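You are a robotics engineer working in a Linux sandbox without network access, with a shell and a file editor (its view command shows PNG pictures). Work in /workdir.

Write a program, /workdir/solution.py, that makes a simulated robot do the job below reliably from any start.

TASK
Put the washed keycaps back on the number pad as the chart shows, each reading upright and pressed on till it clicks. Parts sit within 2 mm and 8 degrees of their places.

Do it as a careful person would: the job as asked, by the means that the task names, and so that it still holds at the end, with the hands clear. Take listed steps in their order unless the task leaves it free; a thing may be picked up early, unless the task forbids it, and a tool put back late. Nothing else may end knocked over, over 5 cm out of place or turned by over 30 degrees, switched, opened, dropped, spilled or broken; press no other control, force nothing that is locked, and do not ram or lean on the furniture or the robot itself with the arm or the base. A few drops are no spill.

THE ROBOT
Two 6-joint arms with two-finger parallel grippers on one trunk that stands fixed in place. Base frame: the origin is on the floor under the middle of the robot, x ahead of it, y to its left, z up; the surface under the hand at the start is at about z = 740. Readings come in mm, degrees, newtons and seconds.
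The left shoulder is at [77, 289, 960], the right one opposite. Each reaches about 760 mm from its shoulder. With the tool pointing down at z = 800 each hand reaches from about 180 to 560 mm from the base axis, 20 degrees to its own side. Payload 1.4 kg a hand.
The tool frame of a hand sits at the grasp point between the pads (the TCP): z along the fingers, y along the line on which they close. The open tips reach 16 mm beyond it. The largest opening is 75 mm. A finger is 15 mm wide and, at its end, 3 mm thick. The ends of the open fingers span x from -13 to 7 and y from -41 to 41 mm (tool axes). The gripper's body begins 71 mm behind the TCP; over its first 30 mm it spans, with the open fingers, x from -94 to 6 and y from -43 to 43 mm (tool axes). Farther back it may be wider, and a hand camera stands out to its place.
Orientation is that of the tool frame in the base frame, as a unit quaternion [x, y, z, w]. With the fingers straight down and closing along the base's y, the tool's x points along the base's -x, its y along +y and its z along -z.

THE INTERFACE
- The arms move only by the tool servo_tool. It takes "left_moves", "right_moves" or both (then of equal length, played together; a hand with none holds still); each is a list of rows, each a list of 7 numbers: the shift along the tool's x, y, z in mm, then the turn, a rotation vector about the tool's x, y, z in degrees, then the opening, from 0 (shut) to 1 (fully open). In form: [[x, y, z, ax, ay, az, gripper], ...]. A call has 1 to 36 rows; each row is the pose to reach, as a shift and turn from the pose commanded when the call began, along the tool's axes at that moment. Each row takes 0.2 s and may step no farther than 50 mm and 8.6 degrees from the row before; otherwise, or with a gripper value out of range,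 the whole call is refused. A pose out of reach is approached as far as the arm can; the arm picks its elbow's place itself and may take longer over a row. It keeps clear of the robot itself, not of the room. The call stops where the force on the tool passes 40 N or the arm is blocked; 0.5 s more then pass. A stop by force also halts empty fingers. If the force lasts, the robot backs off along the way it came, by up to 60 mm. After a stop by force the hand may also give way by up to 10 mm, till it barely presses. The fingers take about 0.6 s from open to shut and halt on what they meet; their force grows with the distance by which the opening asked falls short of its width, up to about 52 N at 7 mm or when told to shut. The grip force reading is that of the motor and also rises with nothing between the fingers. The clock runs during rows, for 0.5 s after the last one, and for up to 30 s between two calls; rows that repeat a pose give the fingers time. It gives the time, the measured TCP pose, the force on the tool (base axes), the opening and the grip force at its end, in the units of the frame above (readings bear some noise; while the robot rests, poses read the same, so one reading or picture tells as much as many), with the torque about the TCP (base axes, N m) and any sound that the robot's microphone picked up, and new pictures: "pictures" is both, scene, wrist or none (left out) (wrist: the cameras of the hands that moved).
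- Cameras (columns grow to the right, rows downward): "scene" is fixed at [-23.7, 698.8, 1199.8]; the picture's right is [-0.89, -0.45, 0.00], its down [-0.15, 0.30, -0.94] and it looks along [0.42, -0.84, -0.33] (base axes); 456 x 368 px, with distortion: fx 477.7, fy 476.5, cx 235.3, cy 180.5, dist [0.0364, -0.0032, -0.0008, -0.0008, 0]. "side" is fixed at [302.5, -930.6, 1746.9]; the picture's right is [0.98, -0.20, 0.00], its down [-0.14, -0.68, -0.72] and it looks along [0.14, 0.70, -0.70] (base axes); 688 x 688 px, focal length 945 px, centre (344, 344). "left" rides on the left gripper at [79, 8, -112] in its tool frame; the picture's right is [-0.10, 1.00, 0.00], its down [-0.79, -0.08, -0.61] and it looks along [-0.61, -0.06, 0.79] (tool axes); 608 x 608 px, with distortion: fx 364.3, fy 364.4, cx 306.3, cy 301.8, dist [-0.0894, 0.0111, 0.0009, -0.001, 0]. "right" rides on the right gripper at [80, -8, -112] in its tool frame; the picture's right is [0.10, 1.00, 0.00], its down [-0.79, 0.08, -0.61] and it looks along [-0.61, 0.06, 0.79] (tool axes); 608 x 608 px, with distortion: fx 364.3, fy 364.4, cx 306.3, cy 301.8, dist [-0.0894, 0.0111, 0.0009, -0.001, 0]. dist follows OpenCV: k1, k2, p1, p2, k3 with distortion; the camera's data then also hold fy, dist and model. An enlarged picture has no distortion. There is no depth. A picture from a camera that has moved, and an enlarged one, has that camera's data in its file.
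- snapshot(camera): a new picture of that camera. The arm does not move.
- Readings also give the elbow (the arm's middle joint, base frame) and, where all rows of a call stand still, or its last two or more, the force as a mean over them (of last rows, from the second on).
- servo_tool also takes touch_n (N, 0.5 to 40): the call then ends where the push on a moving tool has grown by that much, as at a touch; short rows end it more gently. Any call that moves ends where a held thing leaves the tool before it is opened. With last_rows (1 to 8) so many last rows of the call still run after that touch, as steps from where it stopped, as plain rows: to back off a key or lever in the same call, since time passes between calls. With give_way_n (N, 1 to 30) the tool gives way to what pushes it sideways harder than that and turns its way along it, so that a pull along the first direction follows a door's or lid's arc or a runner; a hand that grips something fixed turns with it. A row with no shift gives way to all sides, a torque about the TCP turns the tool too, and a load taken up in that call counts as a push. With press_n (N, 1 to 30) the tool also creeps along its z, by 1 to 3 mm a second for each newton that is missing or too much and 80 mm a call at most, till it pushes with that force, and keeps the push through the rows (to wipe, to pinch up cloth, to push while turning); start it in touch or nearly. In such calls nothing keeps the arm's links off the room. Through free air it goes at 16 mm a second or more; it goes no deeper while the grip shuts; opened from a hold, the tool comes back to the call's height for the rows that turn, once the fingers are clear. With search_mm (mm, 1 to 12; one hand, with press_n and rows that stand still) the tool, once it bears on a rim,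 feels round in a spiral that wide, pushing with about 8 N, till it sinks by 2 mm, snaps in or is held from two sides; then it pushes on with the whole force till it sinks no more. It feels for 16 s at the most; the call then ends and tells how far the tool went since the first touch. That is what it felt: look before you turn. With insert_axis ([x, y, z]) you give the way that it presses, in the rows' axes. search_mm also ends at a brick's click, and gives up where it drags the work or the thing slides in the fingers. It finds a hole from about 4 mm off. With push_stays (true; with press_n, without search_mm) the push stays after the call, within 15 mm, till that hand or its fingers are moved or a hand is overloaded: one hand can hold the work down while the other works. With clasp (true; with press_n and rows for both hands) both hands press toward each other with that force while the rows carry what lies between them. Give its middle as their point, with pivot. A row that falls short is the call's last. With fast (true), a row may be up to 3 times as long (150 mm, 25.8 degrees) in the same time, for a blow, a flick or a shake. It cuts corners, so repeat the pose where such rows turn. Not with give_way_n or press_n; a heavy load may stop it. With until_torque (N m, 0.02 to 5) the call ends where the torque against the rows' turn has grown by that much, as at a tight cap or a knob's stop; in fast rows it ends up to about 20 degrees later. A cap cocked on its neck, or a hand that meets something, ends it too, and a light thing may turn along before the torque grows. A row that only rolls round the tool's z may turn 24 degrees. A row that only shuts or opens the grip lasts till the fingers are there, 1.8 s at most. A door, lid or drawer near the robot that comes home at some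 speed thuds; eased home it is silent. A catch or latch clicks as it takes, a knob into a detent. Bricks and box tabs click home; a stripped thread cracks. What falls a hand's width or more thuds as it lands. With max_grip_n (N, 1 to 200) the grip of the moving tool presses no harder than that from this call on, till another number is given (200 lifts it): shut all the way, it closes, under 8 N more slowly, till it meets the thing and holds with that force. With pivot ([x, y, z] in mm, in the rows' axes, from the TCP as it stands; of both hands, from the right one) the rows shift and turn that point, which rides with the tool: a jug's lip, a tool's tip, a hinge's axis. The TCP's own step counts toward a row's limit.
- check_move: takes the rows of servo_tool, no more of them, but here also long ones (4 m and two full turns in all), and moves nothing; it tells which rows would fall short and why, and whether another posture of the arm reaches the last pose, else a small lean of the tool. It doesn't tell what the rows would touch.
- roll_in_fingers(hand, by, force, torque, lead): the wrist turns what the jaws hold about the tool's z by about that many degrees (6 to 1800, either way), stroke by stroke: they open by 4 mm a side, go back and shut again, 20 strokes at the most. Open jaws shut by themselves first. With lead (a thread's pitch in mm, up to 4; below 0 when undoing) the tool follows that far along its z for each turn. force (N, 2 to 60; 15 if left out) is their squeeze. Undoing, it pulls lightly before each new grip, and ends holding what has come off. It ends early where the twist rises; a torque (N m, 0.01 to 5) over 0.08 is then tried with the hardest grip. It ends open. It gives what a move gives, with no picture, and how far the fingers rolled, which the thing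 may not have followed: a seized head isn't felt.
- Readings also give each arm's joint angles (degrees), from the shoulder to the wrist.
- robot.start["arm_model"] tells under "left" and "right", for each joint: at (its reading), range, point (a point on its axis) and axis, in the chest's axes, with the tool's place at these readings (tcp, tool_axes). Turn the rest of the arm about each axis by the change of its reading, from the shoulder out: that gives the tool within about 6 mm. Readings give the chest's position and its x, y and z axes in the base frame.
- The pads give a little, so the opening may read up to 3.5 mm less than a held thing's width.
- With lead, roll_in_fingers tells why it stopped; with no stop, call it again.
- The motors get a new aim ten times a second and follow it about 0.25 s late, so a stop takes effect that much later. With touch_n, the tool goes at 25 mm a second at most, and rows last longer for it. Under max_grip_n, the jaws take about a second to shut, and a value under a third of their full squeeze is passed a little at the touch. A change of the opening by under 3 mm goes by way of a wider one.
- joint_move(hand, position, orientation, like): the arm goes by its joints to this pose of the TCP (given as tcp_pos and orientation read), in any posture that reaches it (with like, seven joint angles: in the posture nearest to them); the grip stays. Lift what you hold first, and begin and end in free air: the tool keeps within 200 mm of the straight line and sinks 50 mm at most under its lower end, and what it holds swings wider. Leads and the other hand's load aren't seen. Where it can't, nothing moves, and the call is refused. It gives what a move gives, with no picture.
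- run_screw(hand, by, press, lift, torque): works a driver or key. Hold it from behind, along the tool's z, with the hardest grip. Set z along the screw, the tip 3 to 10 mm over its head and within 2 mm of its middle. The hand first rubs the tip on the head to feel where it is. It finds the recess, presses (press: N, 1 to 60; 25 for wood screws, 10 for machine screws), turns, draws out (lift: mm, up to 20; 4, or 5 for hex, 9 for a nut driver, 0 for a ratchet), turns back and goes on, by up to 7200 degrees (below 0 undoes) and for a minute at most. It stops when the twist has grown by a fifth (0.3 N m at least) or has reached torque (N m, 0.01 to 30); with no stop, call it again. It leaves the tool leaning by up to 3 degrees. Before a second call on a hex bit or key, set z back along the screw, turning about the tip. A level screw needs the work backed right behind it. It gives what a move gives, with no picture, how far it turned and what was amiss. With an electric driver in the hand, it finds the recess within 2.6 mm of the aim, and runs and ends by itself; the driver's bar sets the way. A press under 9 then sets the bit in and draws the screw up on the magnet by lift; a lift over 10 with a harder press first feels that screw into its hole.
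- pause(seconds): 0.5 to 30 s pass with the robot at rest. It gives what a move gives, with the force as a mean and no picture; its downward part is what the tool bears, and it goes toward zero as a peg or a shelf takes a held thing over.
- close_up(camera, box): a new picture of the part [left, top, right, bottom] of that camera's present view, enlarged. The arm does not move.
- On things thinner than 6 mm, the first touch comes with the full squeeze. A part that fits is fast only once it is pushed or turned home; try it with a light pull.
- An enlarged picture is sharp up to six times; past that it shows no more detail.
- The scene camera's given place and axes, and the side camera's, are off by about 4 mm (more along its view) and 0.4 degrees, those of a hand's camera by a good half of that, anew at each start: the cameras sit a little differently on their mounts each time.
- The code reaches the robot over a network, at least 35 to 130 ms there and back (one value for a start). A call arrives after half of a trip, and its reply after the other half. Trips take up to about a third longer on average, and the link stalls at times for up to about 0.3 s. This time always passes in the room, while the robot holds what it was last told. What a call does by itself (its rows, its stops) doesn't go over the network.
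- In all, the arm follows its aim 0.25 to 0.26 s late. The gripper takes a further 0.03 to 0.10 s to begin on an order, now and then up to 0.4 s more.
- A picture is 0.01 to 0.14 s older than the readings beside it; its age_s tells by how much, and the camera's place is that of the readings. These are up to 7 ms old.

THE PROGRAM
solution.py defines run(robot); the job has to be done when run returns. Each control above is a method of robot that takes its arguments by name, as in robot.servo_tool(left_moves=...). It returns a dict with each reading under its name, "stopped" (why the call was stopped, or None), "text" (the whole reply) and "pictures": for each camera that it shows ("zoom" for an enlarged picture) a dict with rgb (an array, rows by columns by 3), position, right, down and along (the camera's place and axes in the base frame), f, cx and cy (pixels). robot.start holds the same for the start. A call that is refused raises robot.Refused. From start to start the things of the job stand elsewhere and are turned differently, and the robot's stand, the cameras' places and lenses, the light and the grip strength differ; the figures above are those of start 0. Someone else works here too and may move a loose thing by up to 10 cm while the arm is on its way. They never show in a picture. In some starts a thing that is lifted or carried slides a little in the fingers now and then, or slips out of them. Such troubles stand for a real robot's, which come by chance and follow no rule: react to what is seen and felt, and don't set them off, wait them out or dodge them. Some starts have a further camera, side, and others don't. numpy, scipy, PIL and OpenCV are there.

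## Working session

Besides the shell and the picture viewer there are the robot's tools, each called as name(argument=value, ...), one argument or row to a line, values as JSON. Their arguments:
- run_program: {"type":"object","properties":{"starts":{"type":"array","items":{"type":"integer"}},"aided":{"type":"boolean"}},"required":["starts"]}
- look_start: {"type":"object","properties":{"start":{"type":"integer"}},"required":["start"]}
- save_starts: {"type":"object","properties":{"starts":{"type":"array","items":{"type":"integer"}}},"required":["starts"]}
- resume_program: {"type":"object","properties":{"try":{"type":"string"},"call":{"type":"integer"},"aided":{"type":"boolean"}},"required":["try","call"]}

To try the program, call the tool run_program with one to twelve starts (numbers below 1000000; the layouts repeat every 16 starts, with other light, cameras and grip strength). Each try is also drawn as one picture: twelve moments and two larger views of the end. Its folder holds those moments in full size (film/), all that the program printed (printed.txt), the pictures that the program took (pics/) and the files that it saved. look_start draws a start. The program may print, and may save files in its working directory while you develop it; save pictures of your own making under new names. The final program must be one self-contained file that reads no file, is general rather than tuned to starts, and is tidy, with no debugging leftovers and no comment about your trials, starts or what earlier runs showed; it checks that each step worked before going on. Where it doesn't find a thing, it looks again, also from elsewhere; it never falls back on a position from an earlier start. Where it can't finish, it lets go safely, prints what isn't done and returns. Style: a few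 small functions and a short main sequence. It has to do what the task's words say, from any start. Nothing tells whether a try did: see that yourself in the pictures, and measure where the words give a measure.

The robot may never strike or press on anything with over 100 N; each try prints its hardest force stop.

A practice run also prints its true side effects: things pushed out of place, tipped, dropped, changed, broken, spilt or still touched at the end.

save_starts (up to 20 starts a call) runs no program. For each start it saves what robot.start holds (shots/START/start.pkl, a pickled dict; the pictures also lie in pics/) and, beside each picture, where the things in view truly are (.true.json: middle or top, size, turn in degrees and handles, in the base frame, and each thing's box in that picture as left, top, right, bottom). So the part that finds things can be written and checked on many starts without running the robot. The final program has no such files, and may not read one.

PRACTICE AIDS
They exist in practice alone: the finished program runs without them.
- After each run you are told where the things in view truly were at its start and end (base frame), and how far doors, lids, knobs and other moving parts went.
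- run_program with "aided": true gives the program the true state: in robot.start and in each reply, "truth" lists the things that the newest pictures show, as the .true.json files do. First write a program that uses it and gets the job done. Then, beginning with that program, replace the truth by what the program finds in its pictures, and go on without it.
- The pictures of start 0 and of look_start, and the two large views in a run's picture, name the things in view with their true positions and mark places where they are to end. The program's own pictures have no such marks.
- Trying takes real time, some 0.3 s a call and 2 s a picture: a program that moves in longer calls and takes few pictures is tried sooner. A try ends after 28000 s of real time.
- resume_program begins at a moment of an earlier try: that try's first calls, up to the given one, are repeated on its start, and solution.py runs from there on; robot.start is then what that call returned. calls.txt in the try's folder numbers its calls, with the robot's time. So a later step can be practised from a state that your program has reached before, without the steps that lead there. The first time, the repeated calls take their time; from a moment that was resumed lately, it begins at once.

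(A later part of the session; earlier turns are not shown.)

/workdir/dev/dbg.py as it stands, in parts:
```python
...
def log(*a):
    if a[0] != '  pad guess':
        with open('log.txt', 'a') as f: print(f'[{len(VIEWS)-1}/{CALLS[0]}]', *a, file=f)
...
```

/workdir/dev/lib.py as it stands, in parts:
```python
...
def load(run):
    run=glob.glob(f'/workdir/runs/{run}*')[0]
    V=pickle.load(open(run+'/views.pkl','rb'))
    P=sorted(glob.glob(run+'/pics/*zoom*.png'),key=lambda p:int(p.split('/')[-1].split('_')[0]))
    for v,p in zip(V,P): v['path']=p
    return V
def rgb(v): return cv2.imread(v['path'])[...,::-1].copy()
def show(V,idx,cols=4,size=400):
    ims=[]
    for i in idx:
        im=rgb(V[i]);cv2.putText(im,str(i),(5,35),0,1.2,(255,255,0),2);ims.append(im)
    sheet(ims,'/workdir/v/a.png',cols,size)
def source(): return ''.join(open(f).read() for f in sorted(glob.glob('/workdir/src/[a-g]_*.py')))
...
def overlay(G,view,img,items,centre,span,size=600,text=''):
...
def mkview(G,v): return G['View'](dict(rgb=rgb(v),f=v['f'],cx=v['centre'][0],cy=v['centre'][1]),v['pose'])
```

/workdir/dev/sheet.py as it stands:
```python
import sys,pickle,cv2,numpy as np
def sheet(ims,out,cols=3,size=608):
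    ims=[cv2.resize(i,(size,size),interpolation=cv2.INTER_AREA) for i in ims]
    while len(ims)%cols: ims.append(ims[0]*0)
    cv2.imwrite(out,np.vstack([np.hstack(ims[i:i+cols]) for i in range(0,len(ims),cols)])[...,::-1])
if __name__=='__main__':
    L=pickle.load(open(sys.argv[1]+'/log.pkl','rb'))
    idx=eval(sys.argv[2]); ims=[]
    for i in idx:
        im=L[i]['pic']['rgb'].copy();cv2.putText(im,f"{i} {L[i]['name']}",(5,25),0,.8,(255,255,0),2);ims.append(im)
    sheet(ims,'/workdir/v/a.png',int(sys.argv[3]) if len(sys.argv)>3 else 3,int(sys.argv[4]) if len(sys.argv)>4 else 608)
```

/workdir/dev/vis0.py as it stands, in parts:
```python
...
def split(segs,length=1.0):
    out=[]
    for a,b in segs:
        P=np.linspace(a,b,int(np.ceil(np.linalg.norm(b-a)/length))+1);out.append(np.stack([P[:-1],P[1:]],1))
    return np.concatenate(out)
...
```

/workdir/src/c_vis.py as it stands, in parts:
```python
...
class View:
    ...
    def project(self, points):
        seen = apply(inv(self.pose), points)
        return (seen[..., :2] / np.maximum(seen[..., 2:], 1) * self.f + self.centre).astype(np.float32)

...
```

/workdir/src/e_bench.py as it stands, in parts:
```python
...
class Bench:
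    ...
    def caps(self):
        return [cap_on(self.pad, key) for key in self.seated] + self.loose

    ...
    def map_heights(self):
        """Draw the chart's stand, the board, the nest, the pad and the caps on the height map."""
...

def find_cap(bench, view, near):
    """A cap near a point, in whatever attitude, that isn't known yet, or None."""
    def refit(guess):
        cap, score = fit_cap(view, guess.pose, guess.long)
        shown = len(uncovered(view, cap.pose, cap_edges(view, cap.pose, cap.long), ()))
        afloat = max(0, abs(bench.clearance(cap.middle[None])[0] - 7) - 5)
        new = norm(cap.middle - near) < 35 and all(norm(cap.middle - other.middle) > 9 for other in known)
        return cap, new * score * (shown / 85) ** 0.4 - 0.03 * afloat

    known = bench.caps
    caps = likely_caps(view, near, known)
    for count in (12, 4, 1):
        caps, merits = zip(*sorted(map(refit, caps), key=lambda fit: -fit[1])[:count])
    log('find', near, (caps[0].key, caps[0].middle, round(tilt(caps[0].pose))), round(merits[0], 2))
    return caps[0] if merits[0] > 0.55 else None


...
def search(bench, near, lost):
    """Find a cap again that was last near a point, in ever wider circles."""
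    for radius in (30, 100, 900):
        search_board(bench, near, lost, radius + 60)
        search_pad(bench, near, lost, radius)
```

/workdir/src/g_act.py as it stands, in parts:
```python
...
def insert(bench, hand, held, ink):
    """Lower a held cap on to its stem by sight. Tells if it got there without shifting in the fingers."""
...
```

```bash
cd /workdir && cat > dev/sum.py <<'E'
import sys,glob,re
from collections import Counter
def episodes(path):
    eps=[]
    for l in open(path):
        if 'HANDLE' in l: eps.append([l])
        elif eps: eps[-1].append(l)
    return eps
def outcome(e):
    t=''.join(e); o=[]
    for k in ('PICK: cap changed','TRAVEL FAILED','NO PAD','SLID','BLOCKED','NOT SEATED','UNSEATED','pop','thud','left the tool','SET DOWN','force'):
        if k in t: o.append(k)
    if re.search(r'\] SEATED',t): o.append('SEATED')
    m=re.search(r'width (\S+)',t)
    if m and float(m.group(1))<6: o.append('EMPTY')
    return o
if __name__=='__main__':
    for run in sorted(glob.glob(f'/workdir/runs/{sys.argv[1]}*')):
        print('==',run); eps=episodes(run+'/log.txt'); n=0
        for e in eps[:int(sys.argv[2]) if len(sys.argv)>2 else 999]:
            o=outcome(e)
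            if o!=['SEATED']: print(e[0].split(', array([')[0].strip()[:90], (re.findall(r'array\((\[.*?\])',e[0]) or [''])[0], o, len(e))
            else: n+=1
        print('  plain',n,'last',eps[-1][-1].strip()[:60] if eps else '')
E
python - <<'E'
import sys; sys.path.insert(0,'dev')
from sum import *
for run in sorted(glob.glob('runs/012*')):
    eps=episodes(run+'/log.txt'); c=Counter()
    for e in eps:
        o=outcome(e); kind='direct' if 'direct' in e[0] else 'shift'
        c[kind,tuple(k for k in o if k in('PICK: cap changed','TRAVEL FAILED','NO PAD','SLID','BLOCKED','EMPTY','SEATED','NOT SEATED'))]+=1
    print(run,len(eps)); 
    for k,v in sorted(c.items()): print('    ',k,v)
E
sed -n 256,310p runs/012_start17/log.txt
```

```text
runs/012_start14 457
     ('direct', ()) 4
     ('direct', ('EMPTY',)) 23
     ('direct', ('NO PAD',)) 362
     ('direct', ('NOT SEATED',)) 1
     ('direct', ('SEATED',)) 3
     ('direct', ('SLID',)) 1
     ('direct', ('TRAVEL FAILED',)) 9
     ('direct', ('TRAVEL FAILED', 'NO PAD')) 7
     ('shift', ()) 19
     ('shift', ('EMPTY',)) 6
     ('shift', ('PICK: cap changed',)) 22
runs/012_start17 345
     ('direct', ()) 1
     ('direct', ('EMPTY',)) 2
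     ('direct', ('NO PAD',)) 254
     ('direct', ('NOT SEATED',)) 4
     ('direct', ('NOT SEATED', 'SEATED')) 1
     ('direct', ('SEATED',)) 3
     ('direct', ('SLID',)) 1
     ('direct', ('TRAVEL FAILED',)) 8
     ('direct', ('TRAVEL FAILED', 'NO PAD')) 9
     ('shift', ()) 32
     ('shift', ('EMPTY',)) 1
     ('shift', ('PICK: cap changed',)) 27
     ('shift', ('TRAVEL FAILED',)) 2
runs/012_start18 307
     ('direct', ()) 5
     ('direct', ('BLOCKED',)) 3
     ('direct', ('EMPTY',)) 29
     ('direct', ('NO PAD',)) 174
     ('direct', ('NOT SEATED',)) 4
     ('direct', ('NOT SEATED', 'SEATED')) 1
     ('direct', ('SEATED',)) 7
     ('direct', ('TRAVEL FAILED',)) 2
     ('direct', ('TRAVEL FAILED', 'NO PAD')) 2
     ('shift', ()) 55
     ('shift', ('EMPTY',)) 7
     ('shift', ('NOT SEATED', 'EMPTY')) 5
     ('shift', ('PICK: cap changed',)) 12
     ('shift', ('SEATED', 'EMPTY')) 1
runs/012_start19 213
     ('direct', ()) 1
     ('direct', ('EMPTY',)) 7
     ('direct', ('NO PAD',)) 35
     ('direct', ('NOT SEATED',)) 3
     ('direct', ('PICK: cap changed',)) 3
     ('direct', ('SEATED',)) 12
     ('direct', ('SLID',)) 3
     ('direct', ('TRAVEL FAILED',)) 2
     ('direct', ('TRAVEL FAILED', 'NO PAD')) 1
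     ('direct', ('TRAVEL FAILED', 'SEATED')) 1
     ('shift', ()) 81
     ('shift', ('EMPTY',)) 40
     ('shift', ('PICK: cap changed',)) 20
     ('shift', ('PICK: cap changed', 'TRAVEL FAILED')) 2
     ('shift', ('TRAVEL FAILED',)) 2
runs/012_start22 377
     ('direct', ()) 2
     ('direct', ('EMPTY',)) 5
     ('direct', ('NO PAD',)) 205
     ('direct', ('NO PAD', 'NOT SEATED')) 1
     ('direct', ('NOT SEATED',)) 22
     ('direct', ('NOT SEATED', 'SEATED')) 1
     ('direct', ('SEATED',)) 9
     ('direct', ('SLID',)) 4
     ('direct', ('TRAVEL FAILED',)) 5
     ('direct', ('TRAVEL FAILED', 'NO PAD')) 8
     ('shift', ()) 73
     ('shift', ('EMPTY',)) 6
     ('shift', ('NOT SEATED',)) 2
     ('shift', ('NOT SEATED', 'EMPTY')) 2
     ('shift', ('PICK: cap changed',)) 29
     ('shift', ('PICK: cap changed', 'NOT SEATED')) 2
     ('shift', ('TRAVEL FAILED', 'NOT SEATED')) 1
runs/012_start5 342
     ('direct', ()) 2
     ('direct', ('BLOCKED',)) 8
     ('direct', ('EMPTY',)) 7
     ('direct', ('NO PAD',)) 211
     ('direct', ('NOT SEATED',)) 2
     ('direct', ('NOT SEATED', 'SEATED')) 1
     ('direct', ('SEATED',)) 7
     ('direct', ('SLID',)) 2
     ('direct', ('TRAVEL FAILED',)) 3
     ('direct', ('TRAVEL FAILED', 'NO PAD')) 1
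     ('shift', ()) 69
     ('shift', ('EMPTY',)) 3
     ('shift', ('NOT SEATED',)) 1
     ('shift', ('PICK: cap changed',)) 24
     ('shift', ('SEATED', 'EMPTY')) 1
runs/012_start7 463
     ('direct', ()) 2
     ('direct', ('EMPTY',)) 19
     ('direct', ('NO PAD',)) 404
     ('direct', ('NOT SEATED',)) 5
     ('direct', ('SEATED',)) 4
     ('direct', ('SLID',)) 1
     ('direct', ('TRAVEL FAILED',)) 2
     ('direct', ('TRAVEL FAILED', 'NO PAD')) 3
     ('shift', ()) 13
     ('shift', ('EMPTY',)) 1
     ('shift', ('PICK: cap changed',)) 8
     ('shift', ('SEATED',)) 1
runs/012_start8 116
     ('direct', ()) 1
     ('direct', ('EMPTY',)) 2
     ('direct', ('NO PAD',)) 24
     ('direct', ('SEATED',)) 12
     ('direct', ('SLID',)) 8
     ('direct', ('TRAVEL FAILED',)) 1
     ('direct', ('TRAVEL FAILED', 'NO PAD')) 1
     ('direct', ('TRAVEL FAILED', 'SLID')) 1
     ('shift', ()) 40
     ('shift', ('EMPTY',)) 5
     ('shift', ('PICK: cap changed',)) 17
     ('shift', ('SEATED',)) 1
     ('shift', ('TRAVEL FAILED',)) 3
[168/347] HANDLE None [479.23 102.47 774.46] 151 shift ('left', array([ 28., -25.,   1.]), array([ -11.,   47.,   78.,   50.,  -24., -102.]))
[169/349]   cap None 0.76 [-1.8  -0.48 -1.86] [ 0.43 -0.41  0.54]
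[169/349]   err [ 2.04 -1.01 25.44]
[170/351]   cap None 0.76 [ 0.01 -0.16 -0.83] [ 0.07 -0.1   0.04]
[170/351]   err [0.38 0.12 9.94]
[171/353]   cap None 0.73 [ 0.18 -0.24  0.41] [-0.16  0.2  -0.09]
[171/353]   err [-0.11  0.33  1.41]
[172/355]   cap None 0.73 [-0.13  0.07 -0.05] [-0.01  0.01  0.14]
[172/355]   err [ 0.04  0.26 -0.11]
[172/357]   width 17.3
[173/358]   cap None 0.7 [-0.43  0.47  0.47] [ 3.28 -2.91  2.01]
[173/358]   held [ 1.72  0.1  -2.8 ]
[173/358] SET DOWN [330.   -20.   757.23] pitch 50.0 cap tilt 72.43691951798817
[174/365] SEARCH [330.99 -20.53 751.  ] 10 364
[175/366] find [332.59 -26.13 753.  ] (None, array([332.55, -26.13, 753.02]), 101) 0.89
[176/368] find [332.59 -26.13 753.  ] (None, array([330.9 , -26.98, 755.89]), 99) 1.06
[176/368] HANDLE None [330.9  -26.98 755.89] 99 shift ('right', array([29., 50., 12.]), array([ 31.,  29., 120.,  -1.,  41., -47.]))
[177/370]   cap 8 1.2 [-0.78  1.48 -0.83] [ -0.64   0.06 -90.13]
[177/370] PICK: cap changed
[178/372] SEARCH [330.99 -20.53 751.  ] 10 363
[179/373] find [331.41 -25.36 753.  ] (None, array([331.62, -25.45, 753.2 ]), 101) 0.85
[180/375] find [331.41 -25.36 753.  ] (None, array([330.58, -26.49, 755.83]), 99) 1.06
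[180/375] HANDLE None [330.58 -26.49 755.83] 99 shift ('right', array([28., 40.,  3.]), array([ 38.,  26., 120.,   0.,  23., -30.]))
[181/377]   cap 8 1.22 [-0.16  0.97 -0.49] [  0.79  -0.68 179.77]
[181/377] PICK: cap changed
[182/379] SEARCH [330.99 -20.53 751.  ] 12 358
[183/380] find [331.79 -25.75 753.  ] (None, array([330.67, -26.02, 755.31]), 99) 0.97
[184/382] find [331.79 -25.75 753.  ] (None, array([329.77, -25.68, 755.7 ]), 99) 1.06
[184/382] HANDLE None [329.77 -25.68 755.7 ] 99 shift ('right', array([28., 45.,  0.]), array([ 36.,  26., 123.,  -6.,  28., -33.]))
[185/384]   cap 8 1.11 [ 0.48  0.2  -0.43] [  0.71  -0.91 179.72]
[185/384] PICK: cap changed
[186/386] SEARCH [330.99 -20.53 751.  ] 11 363
[187/387] find [402.96 -25.52 753.  ] ('%', array([403.79, -24.62, 752.43]), 0) 1.44
[188/388] find [331.93 -25.89 753.  ] (None, array([332.21, -25.51, 751.57]), 100) 0.89
[189/390] find [331.93 -25.89 753.  ] (None, array([331.03, -27.3 , 755.64]), 99) 1.06
[189/390] HANDLE None [331.03 -27.3  755.64] 99 shift ('right', array([29., 50., 12.]), array([ 31.,  29., 120.,  -1.,  41., -47.]))
[190/392]   cap 8 1.17 [-1.39  2.17 -0.44] [  0.66  -0.85 179.76]
[190/392] PICK: cap changed
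[191/394] SEARCH [330.99 -20.53 751.  ] 10 365
[192/395] find [331.97 -25.54 753.  ] (None, array([332.2 , -25.54, 752.51]), 101) 0.83
[193/397] find [331.97 -25.54 753.  ] (None, array([331.15, -27.37, 756.19]), 99) 1.06
[193/397] HANDLE None [331.15 -27.37 756.19] 99 shift ('right', array([28., 45.,  3.]), array([ 36.,  26., 124.,  -8.,  26., -30.]))
[194/399]   cap 8 1.18 [-0.84  1.98 -0.8 ] [  0.92  -0.21 179.8 ]
[194/399] PICK: cap changed
[195/401] SEARCH [330.99 -20.53 751.  ] 10 364
[196/402] find [331.47 -24.97 753.  ] (None, array([330.98, -24.98, 755.7 ]), 106) 0.86
[197/404] find [331.47 -24.97 753.  ] (None, array([330.92, -26.92, 755.39]), 99) 1.05
[197/404] HANDLE None [330.92 -26.92 755.39] 99 shift ('right', array([28., 50.,  0.]), array([ 34.,  28., 127., -15.,  32., -32.]))
[198/406]   cap 8 1.09 [-0.9   1.35  0.03] [ -0.54  -0.22 -90.29]
[198/406] PICK: cap changed
[199/408] SEARCH [330.99 -20.53 751.  ] 9 367
[200/409] find [331.51 -25.   753.  ] (None, array([331.4 , -25.  , 753.28]), 102) 0.84
[201/411] find [331.51 -25.   753.  ] (None, array([331.03, -27.07, 755.72]), 99) 1.06
[201/411] HANDLE 9 [493.29 293.64 753.45] 0 direct ('left', array([28., 10.,  0.]), array([  1.,  47.,  72.,  54.,   8., -51.]))
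[202/414]   cap 9 1.26 [-0.63  0.19 -1.36] [ 0.68 -0.19 -0.18]
```

```bash
cd /workdir && python - <<'E'
import sys; sys.path.insert(0,'dev')
from sum import *
for run in sorted(glob.glob('runs/012*')):
    eps=episodes(run+'/log.txt'); n=0; last=None
    for e in eps:
        o=outcome(e)
        if 'EMPTY' in o and 'direct' in e[0]:
            key=e[0].split()[2]
            if key==last: continue
            last=key; n+=1
            if n>4: break
            errs=[l.split('err')[1].strip() for l in e if ' err ' in l]
            print(run[-7:],e[0].strip()[:150].replace('array',''),errs[-1],len(errs))
E
grep -h 'TRAVEL FAILED' runs/012*/log.txt | awk 'NR%5==0' | cut -c1-200
```

```text
start14 [231/533] HANDLE 9 [302.1  -70.91 753.88] 0 direct ('right', ([28.,  0.,  0.]), ([ 48.,  35.,  95.,  49.,   0., -42.])) [ 0.56 -0.54  0.2 ] 3
start14 [425/1019] HANDLE 5 [290.5  -14.21 755.19] 1 direct ('right', ([28.,  0.,  0.]), ([46., 41., 85., 54., -0., 45.])) [ 0.11 -0.46  0.84] 5
start14 [592/1433] HANDLE + [ 382.41 -164.01  752.37] 0 direct ('right', ([28., -5.,  0.]), ([ 31.,  39.,  91.,  53.,  -4., -59.])) [-0.54 -0.15 -0.56] 4
start14 [888/2193] HANDLE 3 [259.04 -52.1  754.68] 1 direct ('right', ([28.,  0.,  0.]), ([ 46.,  33., 100.,  47.,  -0.,  45.])) [ 0.18 -0.35  0.08] 4
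start17 [757/1841] HANDLE 3 [330.41 241.85 752.91] 0 direct ('left', ([28.,  0.,  0.]), ([-21.,  24., 116.,  40.,  -0.,  70.])) [-0.69 -0.13 -0.49] 4
start17 [2164/5311] HANDLE 5 [372.37 140.85 754.18] 0 direct ('left', ([28., -5.,  0.]), ([-35.,  39.,  89.,  54.,   4.,  55.])) [ 0.34 -1.8   0.84] 5
start18 [796/2026] HANDLE 7 [372.86 163.95 751.4 ] 0 direct ('left', ([28., -5.,  0.]), ([-30.,  41.,  88.,  56.,   3.,  39.])) [-0.46 -0.21 -0.87] 4
start18 [961/2437] HANDLE 8 [311.71  73.57 753.51] 0 direct ('left', ([28.,  0.,  0.]), ([-37.,  37.,  93.,  50.,   0., -37.])) [-0.28 -0.21  0.52] 4
start18 [1100/2785] HANDLE 1 [277.74 121.56 752.66] 0 direct ('left', ([28.,  0.,  0.]), ([-45.,  27., 110.,  43.,  -0.,  43.])) [-5.2   4.41  4.4 ] 5
start18 [1218/3081] HANDLE - [312.04  45.09 753.18] 0 direct ('left', ([28., 10.,  0.]), ([-44.,  34.,  97.,  42.,   7., -44.])) [-3.72  4.62 10.32] 5
start19 [540/1478] HANDLE 1 [309.77 -80.39 753.39] 0 direct ('left', ([28.,  0.,  0.]), ([-52.,  58.,  52.,  70.,   0., -52.])) [-4.46  1.31  9.36] 5
start19 [547/1496] HANDLE 0 [306.45 -58.14 753.09] 1 direct ('left', ([28.,  0.,  0.]), ([-51.,  54.,  61.,  65.,   0., -51.])) [-2.92 -1.03 11.6 ] 5
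start19 [554/1515] HANDLE 1 [310.43 -92.91 753.65] 6 direct ('left', ([28.,  0.,  0.]), ([-53.,  61.,  47.,  72.,   0., -53.])) [-1.49  2.6  11.4 ] 5
start19 [561/1534] HANDLE 0 [307.03 -57.84 752.9 ] 0 direct ('left', ([28.,  0.,  0.]), ([-51.,  54.,  61.,  65.,   0., -51.])) [ 0.58 -1.65 11.42] 5
start22 [636/1775] HANDLE 3 [382.07 114.17 752.64] 0 direct ('left', ([28., 10.,  0.]), ([-29.,  36.,  93.,  42.,   5., -28.])) [0.58 1.68 4.98] 5
start22 [716/1974] HANDLE % [ 300.35 -103.36  753.16] 0 direct ('right', ([28.,  5.,  0.]), ([ 36.,  29., 106.,  41.,  -3.,  36.])) [ 0.15 -0.27  0.21] 4
start22 [1538/4012] HANDLE . [269.26  62.28 754.24] 1 direct ('left', ([28.,  0.,  0.]), ([-53.,  33.,  99.,  48.,  -0.,  37.])) [ 0.25 -0.61  0.03] 5
start22 [1913/4927] HANDLE 3 [268.35 -40.16 753.47] 0 direct ('right', ([28.,  0.,  0.]), ([46., 35., 96., 49., -0., 46.])) [1.2  0.7  0.57] 4
_start5 [119/276] HANDLE 8 [378.57 170.93 752.15] 0 direct ('left', ([28., -5.,  0.]), ([-31.,  38.,  93.,  52.,   4.,  61.])) [-0.65 -1.12  0.21] 4
_start5 [185/437] HANDLE 9 [ 271.04 -163.6   752.63] 1 direct ('right', ([28., -5.,  0.]), ([ 43.,  25., 116.,  43.,  -4., -48.])) [-0.46  0.25  0.3 ] 5
_start5 [687/1709] HANDLE . [ 389.36 -117.95  752.93] 0 direct ('right', ([28., -5.,  0.]), ([25., 49., 72., 64.,  2., 24.])) [-0.07 -0.63 -0.13] 4
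_start5 [1640/4073] HANDLE 8 [379.14 111.45 752.97] 0 direct ('right', ([28., 25.,  0.]), ([ 50.,  56.,  58.,  47.,  16., -38.])) [ 1.42  0.94 11.62] 5
_start7 [166/386] HANDLE 9 [560.2  -29.46 754.22] 0 direct ('right', ([28., 30.,  0.]), ([ 25.,  65.,  39.,  53.,  21., -41.])) [ 7.25 -3.    5.77] 5
_start7 [931/2269] HANDLE 1 [ 358.22 -189.93  752.68] 0 direct ('right', ([28., -5.,  0.]), ([ 30.,  33., 101.,  48.,  -4., -61.])) [-0.95  0.62 -0.86] 5
_start7 [1000/2436] HANDLE 2 [318.76 -89.84 754.02] 0 direct ('right', ([28.,  0.,  0.]), ([ 44.,  35.,  96.,  49.,   0., -45.])) [-0.54  0.73 -0.09] 5
_start7 [1186/2892] HANDLE 0 [328.33  32.14 752.97] 1 direct ('right', ([28.,  0.,  0.]), ([ 55.,  54.,  61.,  65.,   0., -36.])) [-0.59  0.63  0.52] 3
_start8 [621/1528] HANDLE - [359.26 -73.4  753.5 ] 0 direct ('right', ([28.,  0.,  0.]), ([ 44.,  37.,  93.,  50.,   0., -90.])) [-0.39  1.03  0.63] 3
_start8 [1125/2727] HANDLE 3 [299.72 -61.13 754.26] 1 direct ('right', ([28., 15.,  0.]), ([ 45.,  27., 109.,  29.,   0.,  -0.])) [ 2.74  3.28 14.13] 5
[1361/3382] TRAVEL FAILED [-1.13 -9.79  5.82  0.3   0.06 -0.29] stopped in row 8 (right hand): the held thing left the tool; the commanded pose is now the measured one
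[2103/5260] TRAVEL FAILED [128.88  61.74  33.6    1.56   0.8    0.16] stopped in row 3 (right hand): the held thing left the tool; the commanded pose is now the measured one
[3520/8767] TRAVEL FAILED [-61.47 -24.96  -0.74  -1.3    0.02   1.77] stopped in row 4 (right hand): the held thing left the tool; the commanded pose is now the measured one
[812/1975] TRAVEL FAILED [ 0.6   0.22  1.09 -0.01 -0.06  0.22] stopped in row 21 (right hand): the held thing left the tool; the commanded pose is now the measured one
[1227/2996] TRAVEL FAILED [-0.16 -0.65  2.4  -0.25  0.01 -0.1 ] stopped in row 13 (left hand): the held thing left the tool; the commanded pose is now the measured one
[2201/5401] TRAVEL FAILED [-0.22  1.61 -1.07  0.01  0.01  0.35] stopped in row 8 (left hand): the held thing left the tool; the commanded pose is now the measured one
[3102/7643] TRAVEL FAILED [ 53.05 111.04   1.92  -1.83  -0.18   1.26] stopped in row 4 (left hand): the held thing left the tool; the commanded pose is now the measured one
[320/851] TRAVEL FAILED [ 315.38 -155.45 -116.59    1.49    7.6    30.93] stopped in row 9 (right hand): the held thing left the tool; the commanded pose is now the measured one
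[2878/6783] TRAVEL FAILED [ 2.75  3.02  2.57 -0.15  0.21 -0.34] stopped in row 10 (right hand): the held thing left the tool; the commanded pose is now the measured one
[1575/4107] TRAVEL FAILED [37.42 27.1   9.43  0.11 -0.04 -0.06] stopped in row 6 (left hand): the held thing left the tool; the commanded pose is now the measured one
[2119/5423] TRAVEL FAILED [-19.76 -56.47  33.57  -0.47   3.33  -0.01] stopped in row 3 (right hand): the held thing left the tool; the commanded pose is now the measured one
[3165/8034] TRAVEL FAILED [ 1.59 -2.56  7.37  0.29  0.19  0.06] stopped in row 11 (right hand): the held thing left the tool; the commanded pose is now the measured one
[3346/8140] TRAVEL FAILED [ -8.63 -63.2   32.23   0.05   0.55  -0.46] stopped in row 4 (right hand): the held thing left the tool; the commanded pose is now the measured one
[4567/11132] TRAVEL FAILED [  6.3  156.85  35.39   0.57   0.19   1.  ] stopped in row 3 (right hand): the held thing left the tool; the commanded pose is now the measured one
[1063/2590] TRAVEL FAILED [ -1.51  -1.63  43.6   -6.08 -18.21  -4.39] stopped in row 14 (right hand): the held thing left the tool; the commanded pose is now the measured one
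```

```bash
cd /workdir && cat > dev/u2.py <<'E'
import sys,pickle; sys.path.insert(0,'dev')
from sum import *
import numpy as np
from collections import defaultdict
for run in sorted(glob.glob('/workdir/runs/'+sys.argv[1]+'*')):
    M={m['call']:m for m in pickle.load(open(run+'/moves.pkl','rb'))}
    eps=episodes(run+'/log.txt'); S=defaultdict(Counter); ex=[]
    for e in eps:
        if 'direct' not in e[0]: continue
        t=''.join(e); m=re.search(r'\[(\d+)/(\d+)\]   width (\S+)',t)
        if not m: continue
        err=np.array([l.split('err')[1].strip()[1:-1].split() for l in e if ' err ' in l][-1],float)
        if abs(err).max()>2.5: continue
        pitch=float(re.findall(r'array\(\[(.*?)\]',e[0])[0].split(',')[1]); c=int(m.group(2))
        k='ok'
        if float(m.group(3))<6: k='lift'; ex.append((int(m.group(1)),pitch,M[c-1]['width'],M[c]['width'],err[2],'left the tool' in t))
        elif 'left the tool' in t.split('SET DOWN')[0] and 'press' not in t: k='way'
        elif 'left the tool' in t and 'press' not in t: k='back'
        S[pitch][k]+=1
    print(run[-8:],{p:dict(S[p]) for p in sorted(S)}); print('    ',ex[:8])
E
python dev/u2.py 012
```

```text
_start14 {-5.0: {'ok': 18, 'lift': 6, 'way': 1}, 0.0: {'ok': 64, 'lift': 17, 'back': 8, 'way': 7}, 5.0: {'ok': 184, 'way': 4}, 10.0: {'ok': 64}, 15.0: {'ok': 27}, 20.0: {'ok': 4}, 25.0: {'ok': 5}, 30.0: {'ok': 1}}
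     [(234, 0.0, 15.4, 0.0, np.float64(0.2), True), (260, 0.0, 15.4, 0.0, np.float64(1.01), True), (430, 0.0, 16.1, 0.0, np.float64(0.84), True), (596, -5.0, 15.6, 0.0, np.float64(-0.56), True), (892, 0.0, 15.6, 0.4, np.float64(0.08), True), (969, -5.0, 15.4, 0.0, np.float64(0.21), True), (1070, 0.0, 15.6, 0.7, np.float64(0.09), True), (1626, -5.0, 15.4, 0.0, np.float64(0.27), True)]
_start17 {-20.0: {'ok': 1}, -15.0: {'ok': 1}, -10.0: {'ok': 3}, -5.0: {'ok': 10, 'way': 1, 'lift': 1}, 0.0: {'way': 5, 'ok': 36, 'lift': 1, 'back': 4}, 5.0: {'way': 1, 'ok': 124, 'back': 1}, 10.0: {'ok': 37, 'back': 4, 'way': 1}, 15.0: {'ok': 35}, 20.0: {'ok': 11}, 25.0: {'ok': 1}}
     [(761, 0.0, 15.5, 0.0, np.float64(-0.49), True), (2169, -5.0, 15.4, 0.0, np.float64(0.84), True)]
_start18 {-5.0: {'ok': 6, 'lift': 1}, 0.0: {'ok': 30, 'way': 3, 'lift': 9, 'back': 1}, 5.0: {'ok': 74}, 10.0: {'ok': 50}, 15.0: {'ok': 19}, 20.0: {'ok': 9}, 25.0: {'ok': 2}, 30.0: {'ok': 2}}
     [(800, -5.0, 15.6, 0.0, np.float64(-0.87), True), (965, 0.0, 15.6, 1.0, np.float64(0.52), True), (1410, 0.0, 15.8, 0.0, np.float64(-0.52), True), (1442, 0.0, 15.6, 0.0, np.float64(0.28), True), (1549, 0.0, 15.8, 0.0, np.float64(0.01), True), (2114, 0.0, 15.6, 0.0, np.float64(-0.22), True), (2152, 0.0, 15.6, 0.7, np.float64(-0.08), True), (2158, 0.0, 15.6, 0.0, np.float64(0.04), True)]
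_start19 {0.0: {'ok': 5, 'back': 1, 'lift': 1}, 5.0: {'ok': 24}, 10.0: {'ok': 12, 'way': 1}, 15.0: {'ok': 10}, 20.0: {'ok': 2}, 25.0: {'ok': 1}, 30.0: {'ok': 1}}
     [(698, 0.0, 14.8, 0.4, np.float64(0.11), True)]
_start22 {-10.0: {'ok': 1}, -5.0: {'ok': 8}, 0.0: {'ok': 67, 'lift': 2, 'way': 4, 'back': 2}, 5.0: {'ok': 111, 'lift': 1, 'back': 4}, 10.0: {'ok': 40, 'back': 2, 'way': 1}, 15.0: {'ok': 10, 'back': 1}, 20.0: {'ok': 3, 'way': 1}}
     [(720, 5.0, 15.7, 0.0, np.float64(0.21), True), (1543, 0.0, 15.4, 0.0, np.float64(0.03), True), (1917, 0.0, 15.4, 0.0, np.float64(0.57), True)]
2_start5 {-10.0: {'ok': 1}, -5.0: {'lift': 3, 'ok': 12}, 0.0: {'ok': 68, 'way': 2, 'lift': 3, 'back': 1}, 5.0: {'ok': 111}, 10.0: {'ok': 26}, 15.0: {'ok': 11}, 20.0: {'ok': 2}, 25.0: {'ok': 1}, 30.0: {'ok': 1}}
     [(123, -5.0, 15.5, 0.0, np.float64(0.21), True), (190, -5.0, 15.5, 0.5, np.float64(0.3), True), (691, -5.0, 15.2, 0.0, np.float64(-0.13), True), (762, 0.0, 15.3, 0.0, np.float64(0.3), True), (1869, 0.0, 15.9, 0.7, np.float64(-0.08), True), (3265, 0.0, 15.5, 0.0, np.float64(0.02), True)]
2_start7 {-10.0: {'ok': 4}, -5.0: {'ok': 15, 'lift': 3, 'way': 1}, 0.0: {'ok': 53, 'lift': 15, 'way': 3, 'back': 3}, 5.0: {'ok': 135}, 10.0: {'ok': 104}, 15.0: {'ok': 58}, 20.0: {'ok': 31}, 25.0: {'ok': 9}, 30.0: {'ok': 5}}
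     [(936, -5.0, 15.6, 0.0, np.float64(-0.86), True), (982, 0.0, 15.6, 0.0, np.float64(0.23), True), (1005, 0.0, 15.0, 0.0, np.float64(-0.09), True), (1189, 0.0, 15.6, 0.0, np.float64(0.52), True), (1202, 0.0, 15.4, 0.6, np.float64(0.63), True), (1234, 0.0, 15.4, 0.0, np.float64(-0.03), True), (1266, 0.0, 15.6, 0.8, np.float64(-0.03), True), (1784, -5.0, 15.8, 0.0, np.float64(0.78), True)]
2_start8 {-10.0: {'ok': 2, 'back': 1}, 0.0: {'lift': 1}, 5.0: {'ok': 1}, 15.0: {'ok': 4}, 20.0: {'ok': 6, 'way': 1}, 25.0: {'ok': 17}, 30.0: {'ok': 16}}
     [(624, 0.0, 15.1, 0.0, np.float64(0.63), True)]
```

```bash
cd /workdir/dev && python - <<'E'
from lib import *
ims=[]
for run,idx in (('012_start19',(541,545,552)),('012_start18',(1101,1105,1219,1223)),('012_start8',(1130,)),('012_start5',(1645,)),('012_start22',(641,)),('012_start7',(168,171))):
    V=load(run)
    for i in idx:
        im=rgb(V[i]); cv2.putText(im,f'{run[-2:]}:{i}',(5,35),0,1.2,(255,255,0),2); ims.append(im)
sheet(ims,'/workdir/v/a.png',4,380)
E
```

```text
(no output)
```

View /workdir/v/a.png

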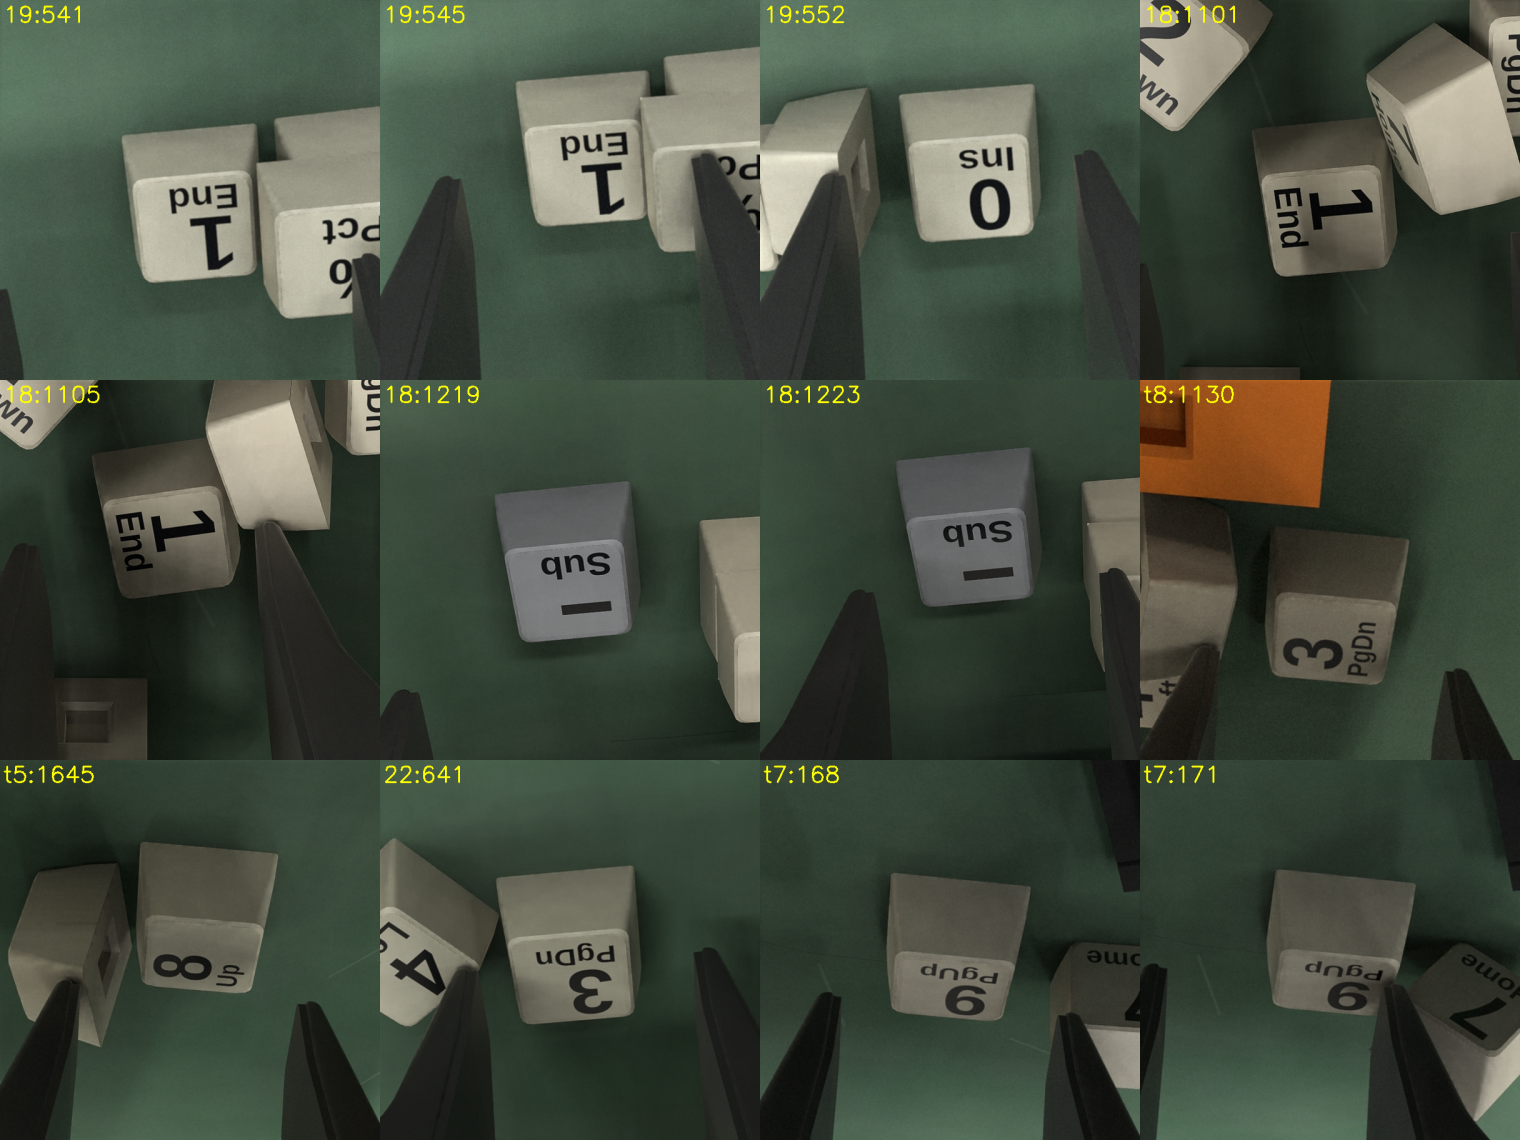

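```bash
cd /workdir/dev && cat > u3.py <<'E'
from lib import *
import re,time
G={'log':lambda *a:None}; exec(source().replace("return caps[0] if merits[0] > 0.55 else None","return caps[0], merits[0]"),G)
out=[]; rng=np.random.default_rng(0)
for s in sys.argv[2:]:
    run='012_start'+s; V=load(run); items=[]
    for l in open(f'/workdir/runs/{run}/log.txt'):
        m=re.match(r'\[(\d+)/\d+\] find \[(.*?)\] \((\S+), .*\) (\S+)$',l.strip())
        if m:
            i=int(m.group(1)); v=V[i]; loc=G['apply'](np.linalg.inv(v['pad']),v['point'])
            if abs(loc[:2]).max()<70 and m.group(3)=='None' and float(m.group(4))>0.52: items.append(i)
    print(run,len(items),flush=True)
    for i in sorted(rng.choice(items[:120],min(24,len(items)),replace=False)):
        v=V[i]; b=G['Bench'].__new__(G['Bench']); b.pad=v['pad']; b.seated=set(v['seated']); b.loose=[G['Cap'](*c) for c in v['loose']]
        b.heights=np.zeros((800,1400),np.float32); b.map_heights()
        cap,merit=G['find_cap'](b,mkview(G,v),v['point'])
        out.append((s,i,v,tuple(cap),merit))
pickle.dump(out,open(sys.argv[1],'wb'))
E
time (python u3.py ph1.pkl 5 7 8 14 & python u3.py ph2.pkl 17 18 19 22; wait)
```

```text
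012_start5 236
012_start17 162
012_start7 344
012_start18 83
012_start8 377
012_start19 612
012_start14 96
012_start22 39
real	1m57.831s
user	3m43.422s
sys	0m1.856s
```

```bash
cd /workdir/dev && cat > u4.py <<'E'
from lib import *
G={'log':lambda *a:None}; exec(source(),G)
D=pickle.load(open('ph1.pkl','rb'))+pickle.load(open('ph2.pkl','rb')); R=[]
for s,i,v,cap,merit in D:
    cap=G['Cap'](*cap); view=mkview(G,v)
    mask=np.zeros(view.rgb.shape[:2],np.uint8)
    cv2.fillConvexPoly(mask,np.int32(cv2.convexHull(view.project(0.85*cap.points+0.15*cap.middle))),1)
    r,g,b=view.rgb[mask>0].T
    red=np.mean((r>1.35*g+8)&(g-b<0.25*(r-b)))
    br=np.median(r)/np.percentile(view.rgb[...,0],10)
    R.append((merit,red,np.median(r),br,np.median(r/b),s,i,v,cap))
R.sort(key=lambda x:x[0])
R=R[int(sys.argv[1])::int(sys.argv[2])]
ims=[]
for merit,red,med,br,rb,s,i,v,cap in R:
    view=mkview(G,v)
    im=overlay(G,view,rgb(v),[(G['apply'](cap.pose,G['cap_edges'](view,cap.pose,cap.long)),(0,255,0))],cap.middle,45,240,f'{merit:.2f} r{red:.2f} {med:.0f} {br:.1f} {rb:.2f}')
    ims.append(im)
print(len(ims)); sheet(ims,'/workdir/v/a.png',8,240)
E
python u4.py 0 3
```

```text
64
```

View /workdir/v/a.png

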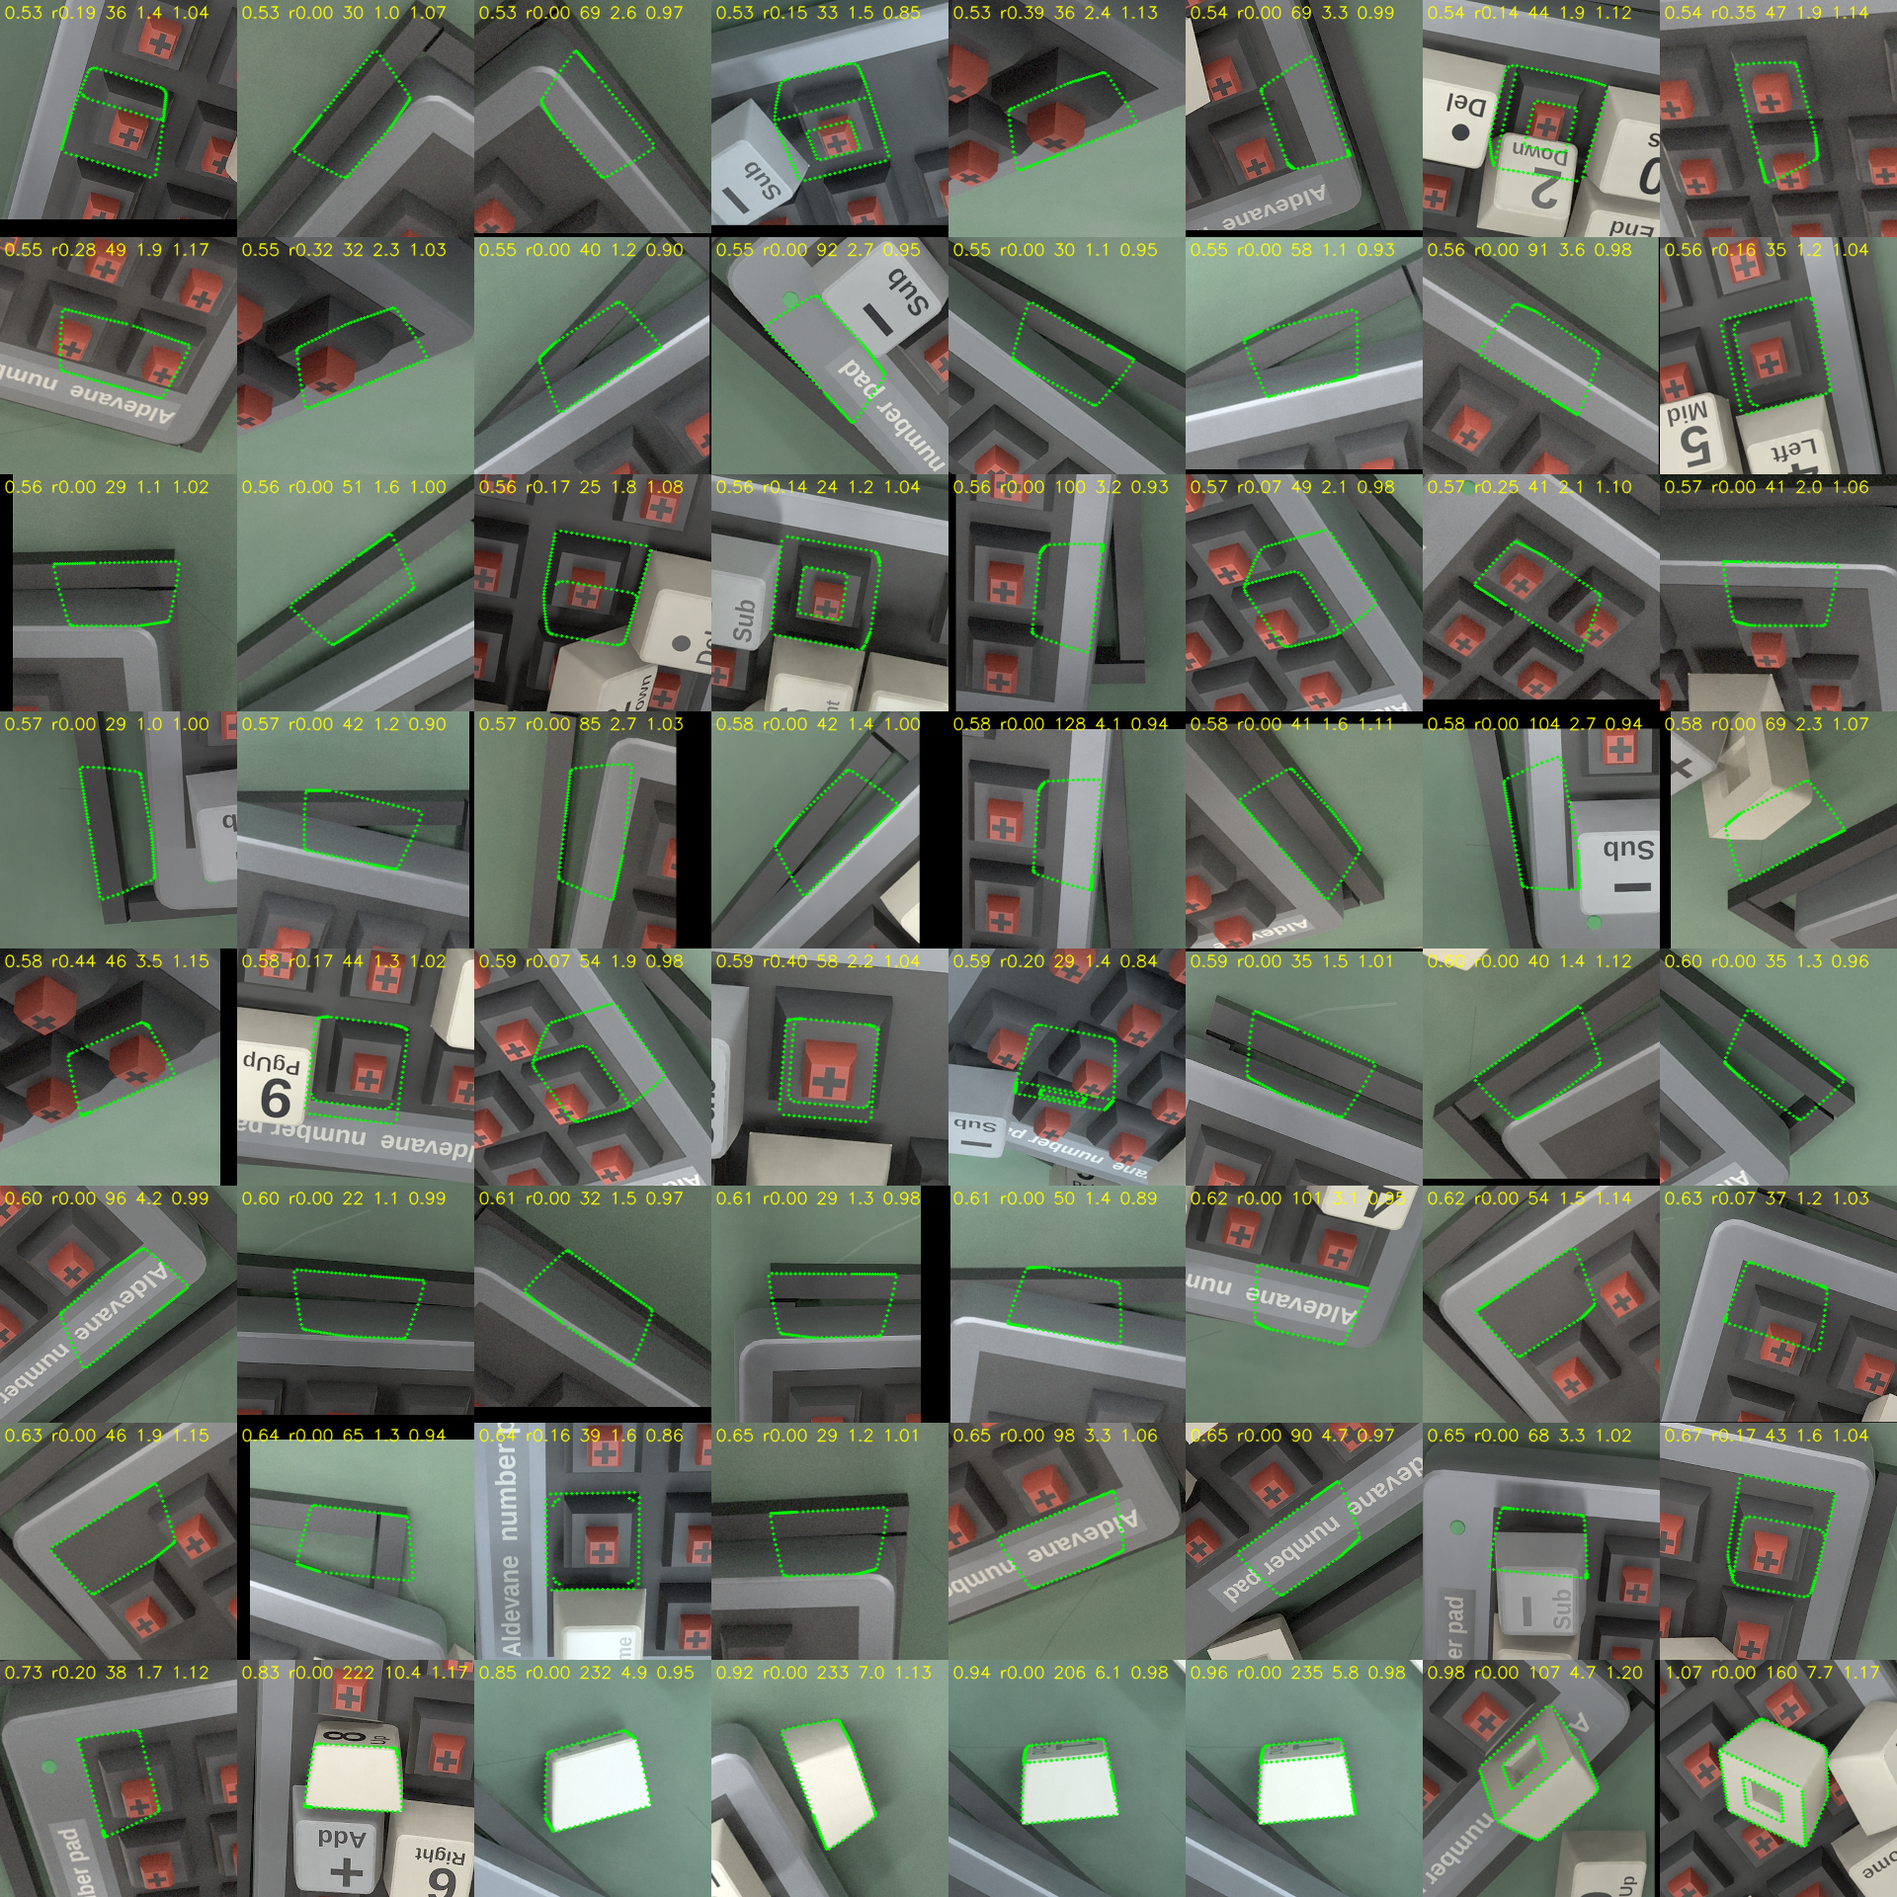

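```bash
cd /workdir/dev && cat > u5.py <<'E'
from lib import *
import re
G={'log':lambda *a:None}; exec(source(),G)
items=[]
for s in '5 7 8 14 17 18 19 22'.split():
    run='012_start'+s; V=load(run)
    for l in open(f'/workdir/runs/{run}/log.txt'):
        m=re.match(r'\[(\d+)/\d+\] find \[(.*?)\] \((\S+), .*\) (\S+)$',l.strip())
        if m:
            i=int(m.group(1)); v=V[i]; loc=G['apply'](np.linalg.inv(v['pad']),v['point'])
            if abs(loc[:2]).max()>85 and m.group(3)=='None': items.append((float(m.group(4)),s,i,v))
print(np.histogram([i[0] for i in items],np.arange(0,1.3,0.05)))
items=sorted([i for i in items if 0.5<i[0]<0.75],key=lambda i:i[0]); print(len(items))
ims=[]
for m,s,i,v in items[::max(1,len(items)//40)][:48]:
    ims.append(overlay(G,mkview(G,v),rgb(v),[],v['point'],60,240,f'{m} {s}:{i}'))
sheet(ims,'/workdir/v/a.png',8,200)
E
python u5.py
```

```text
(array([26,  0,  3,  3,  2,  4,  4, 13, 28, 15, 18, 28, 13, 13, 12, 17, 27, 29, 49, 25, 35, 75,  9,  1,  3]), array([0.  , 0.05, 0.1 , 0.15, 0.2 , 0.25, 0.3 , 0.35, 0.4 , 0.45, 0.5 , 0.55, 0.6 , 0.65, 0.7 , 0.75, 0.8 , 0.85, 0.9 , 0.95, 1.  , 1.05, 1.1 , 1.15, 1.2 , 1.25]))
79
```

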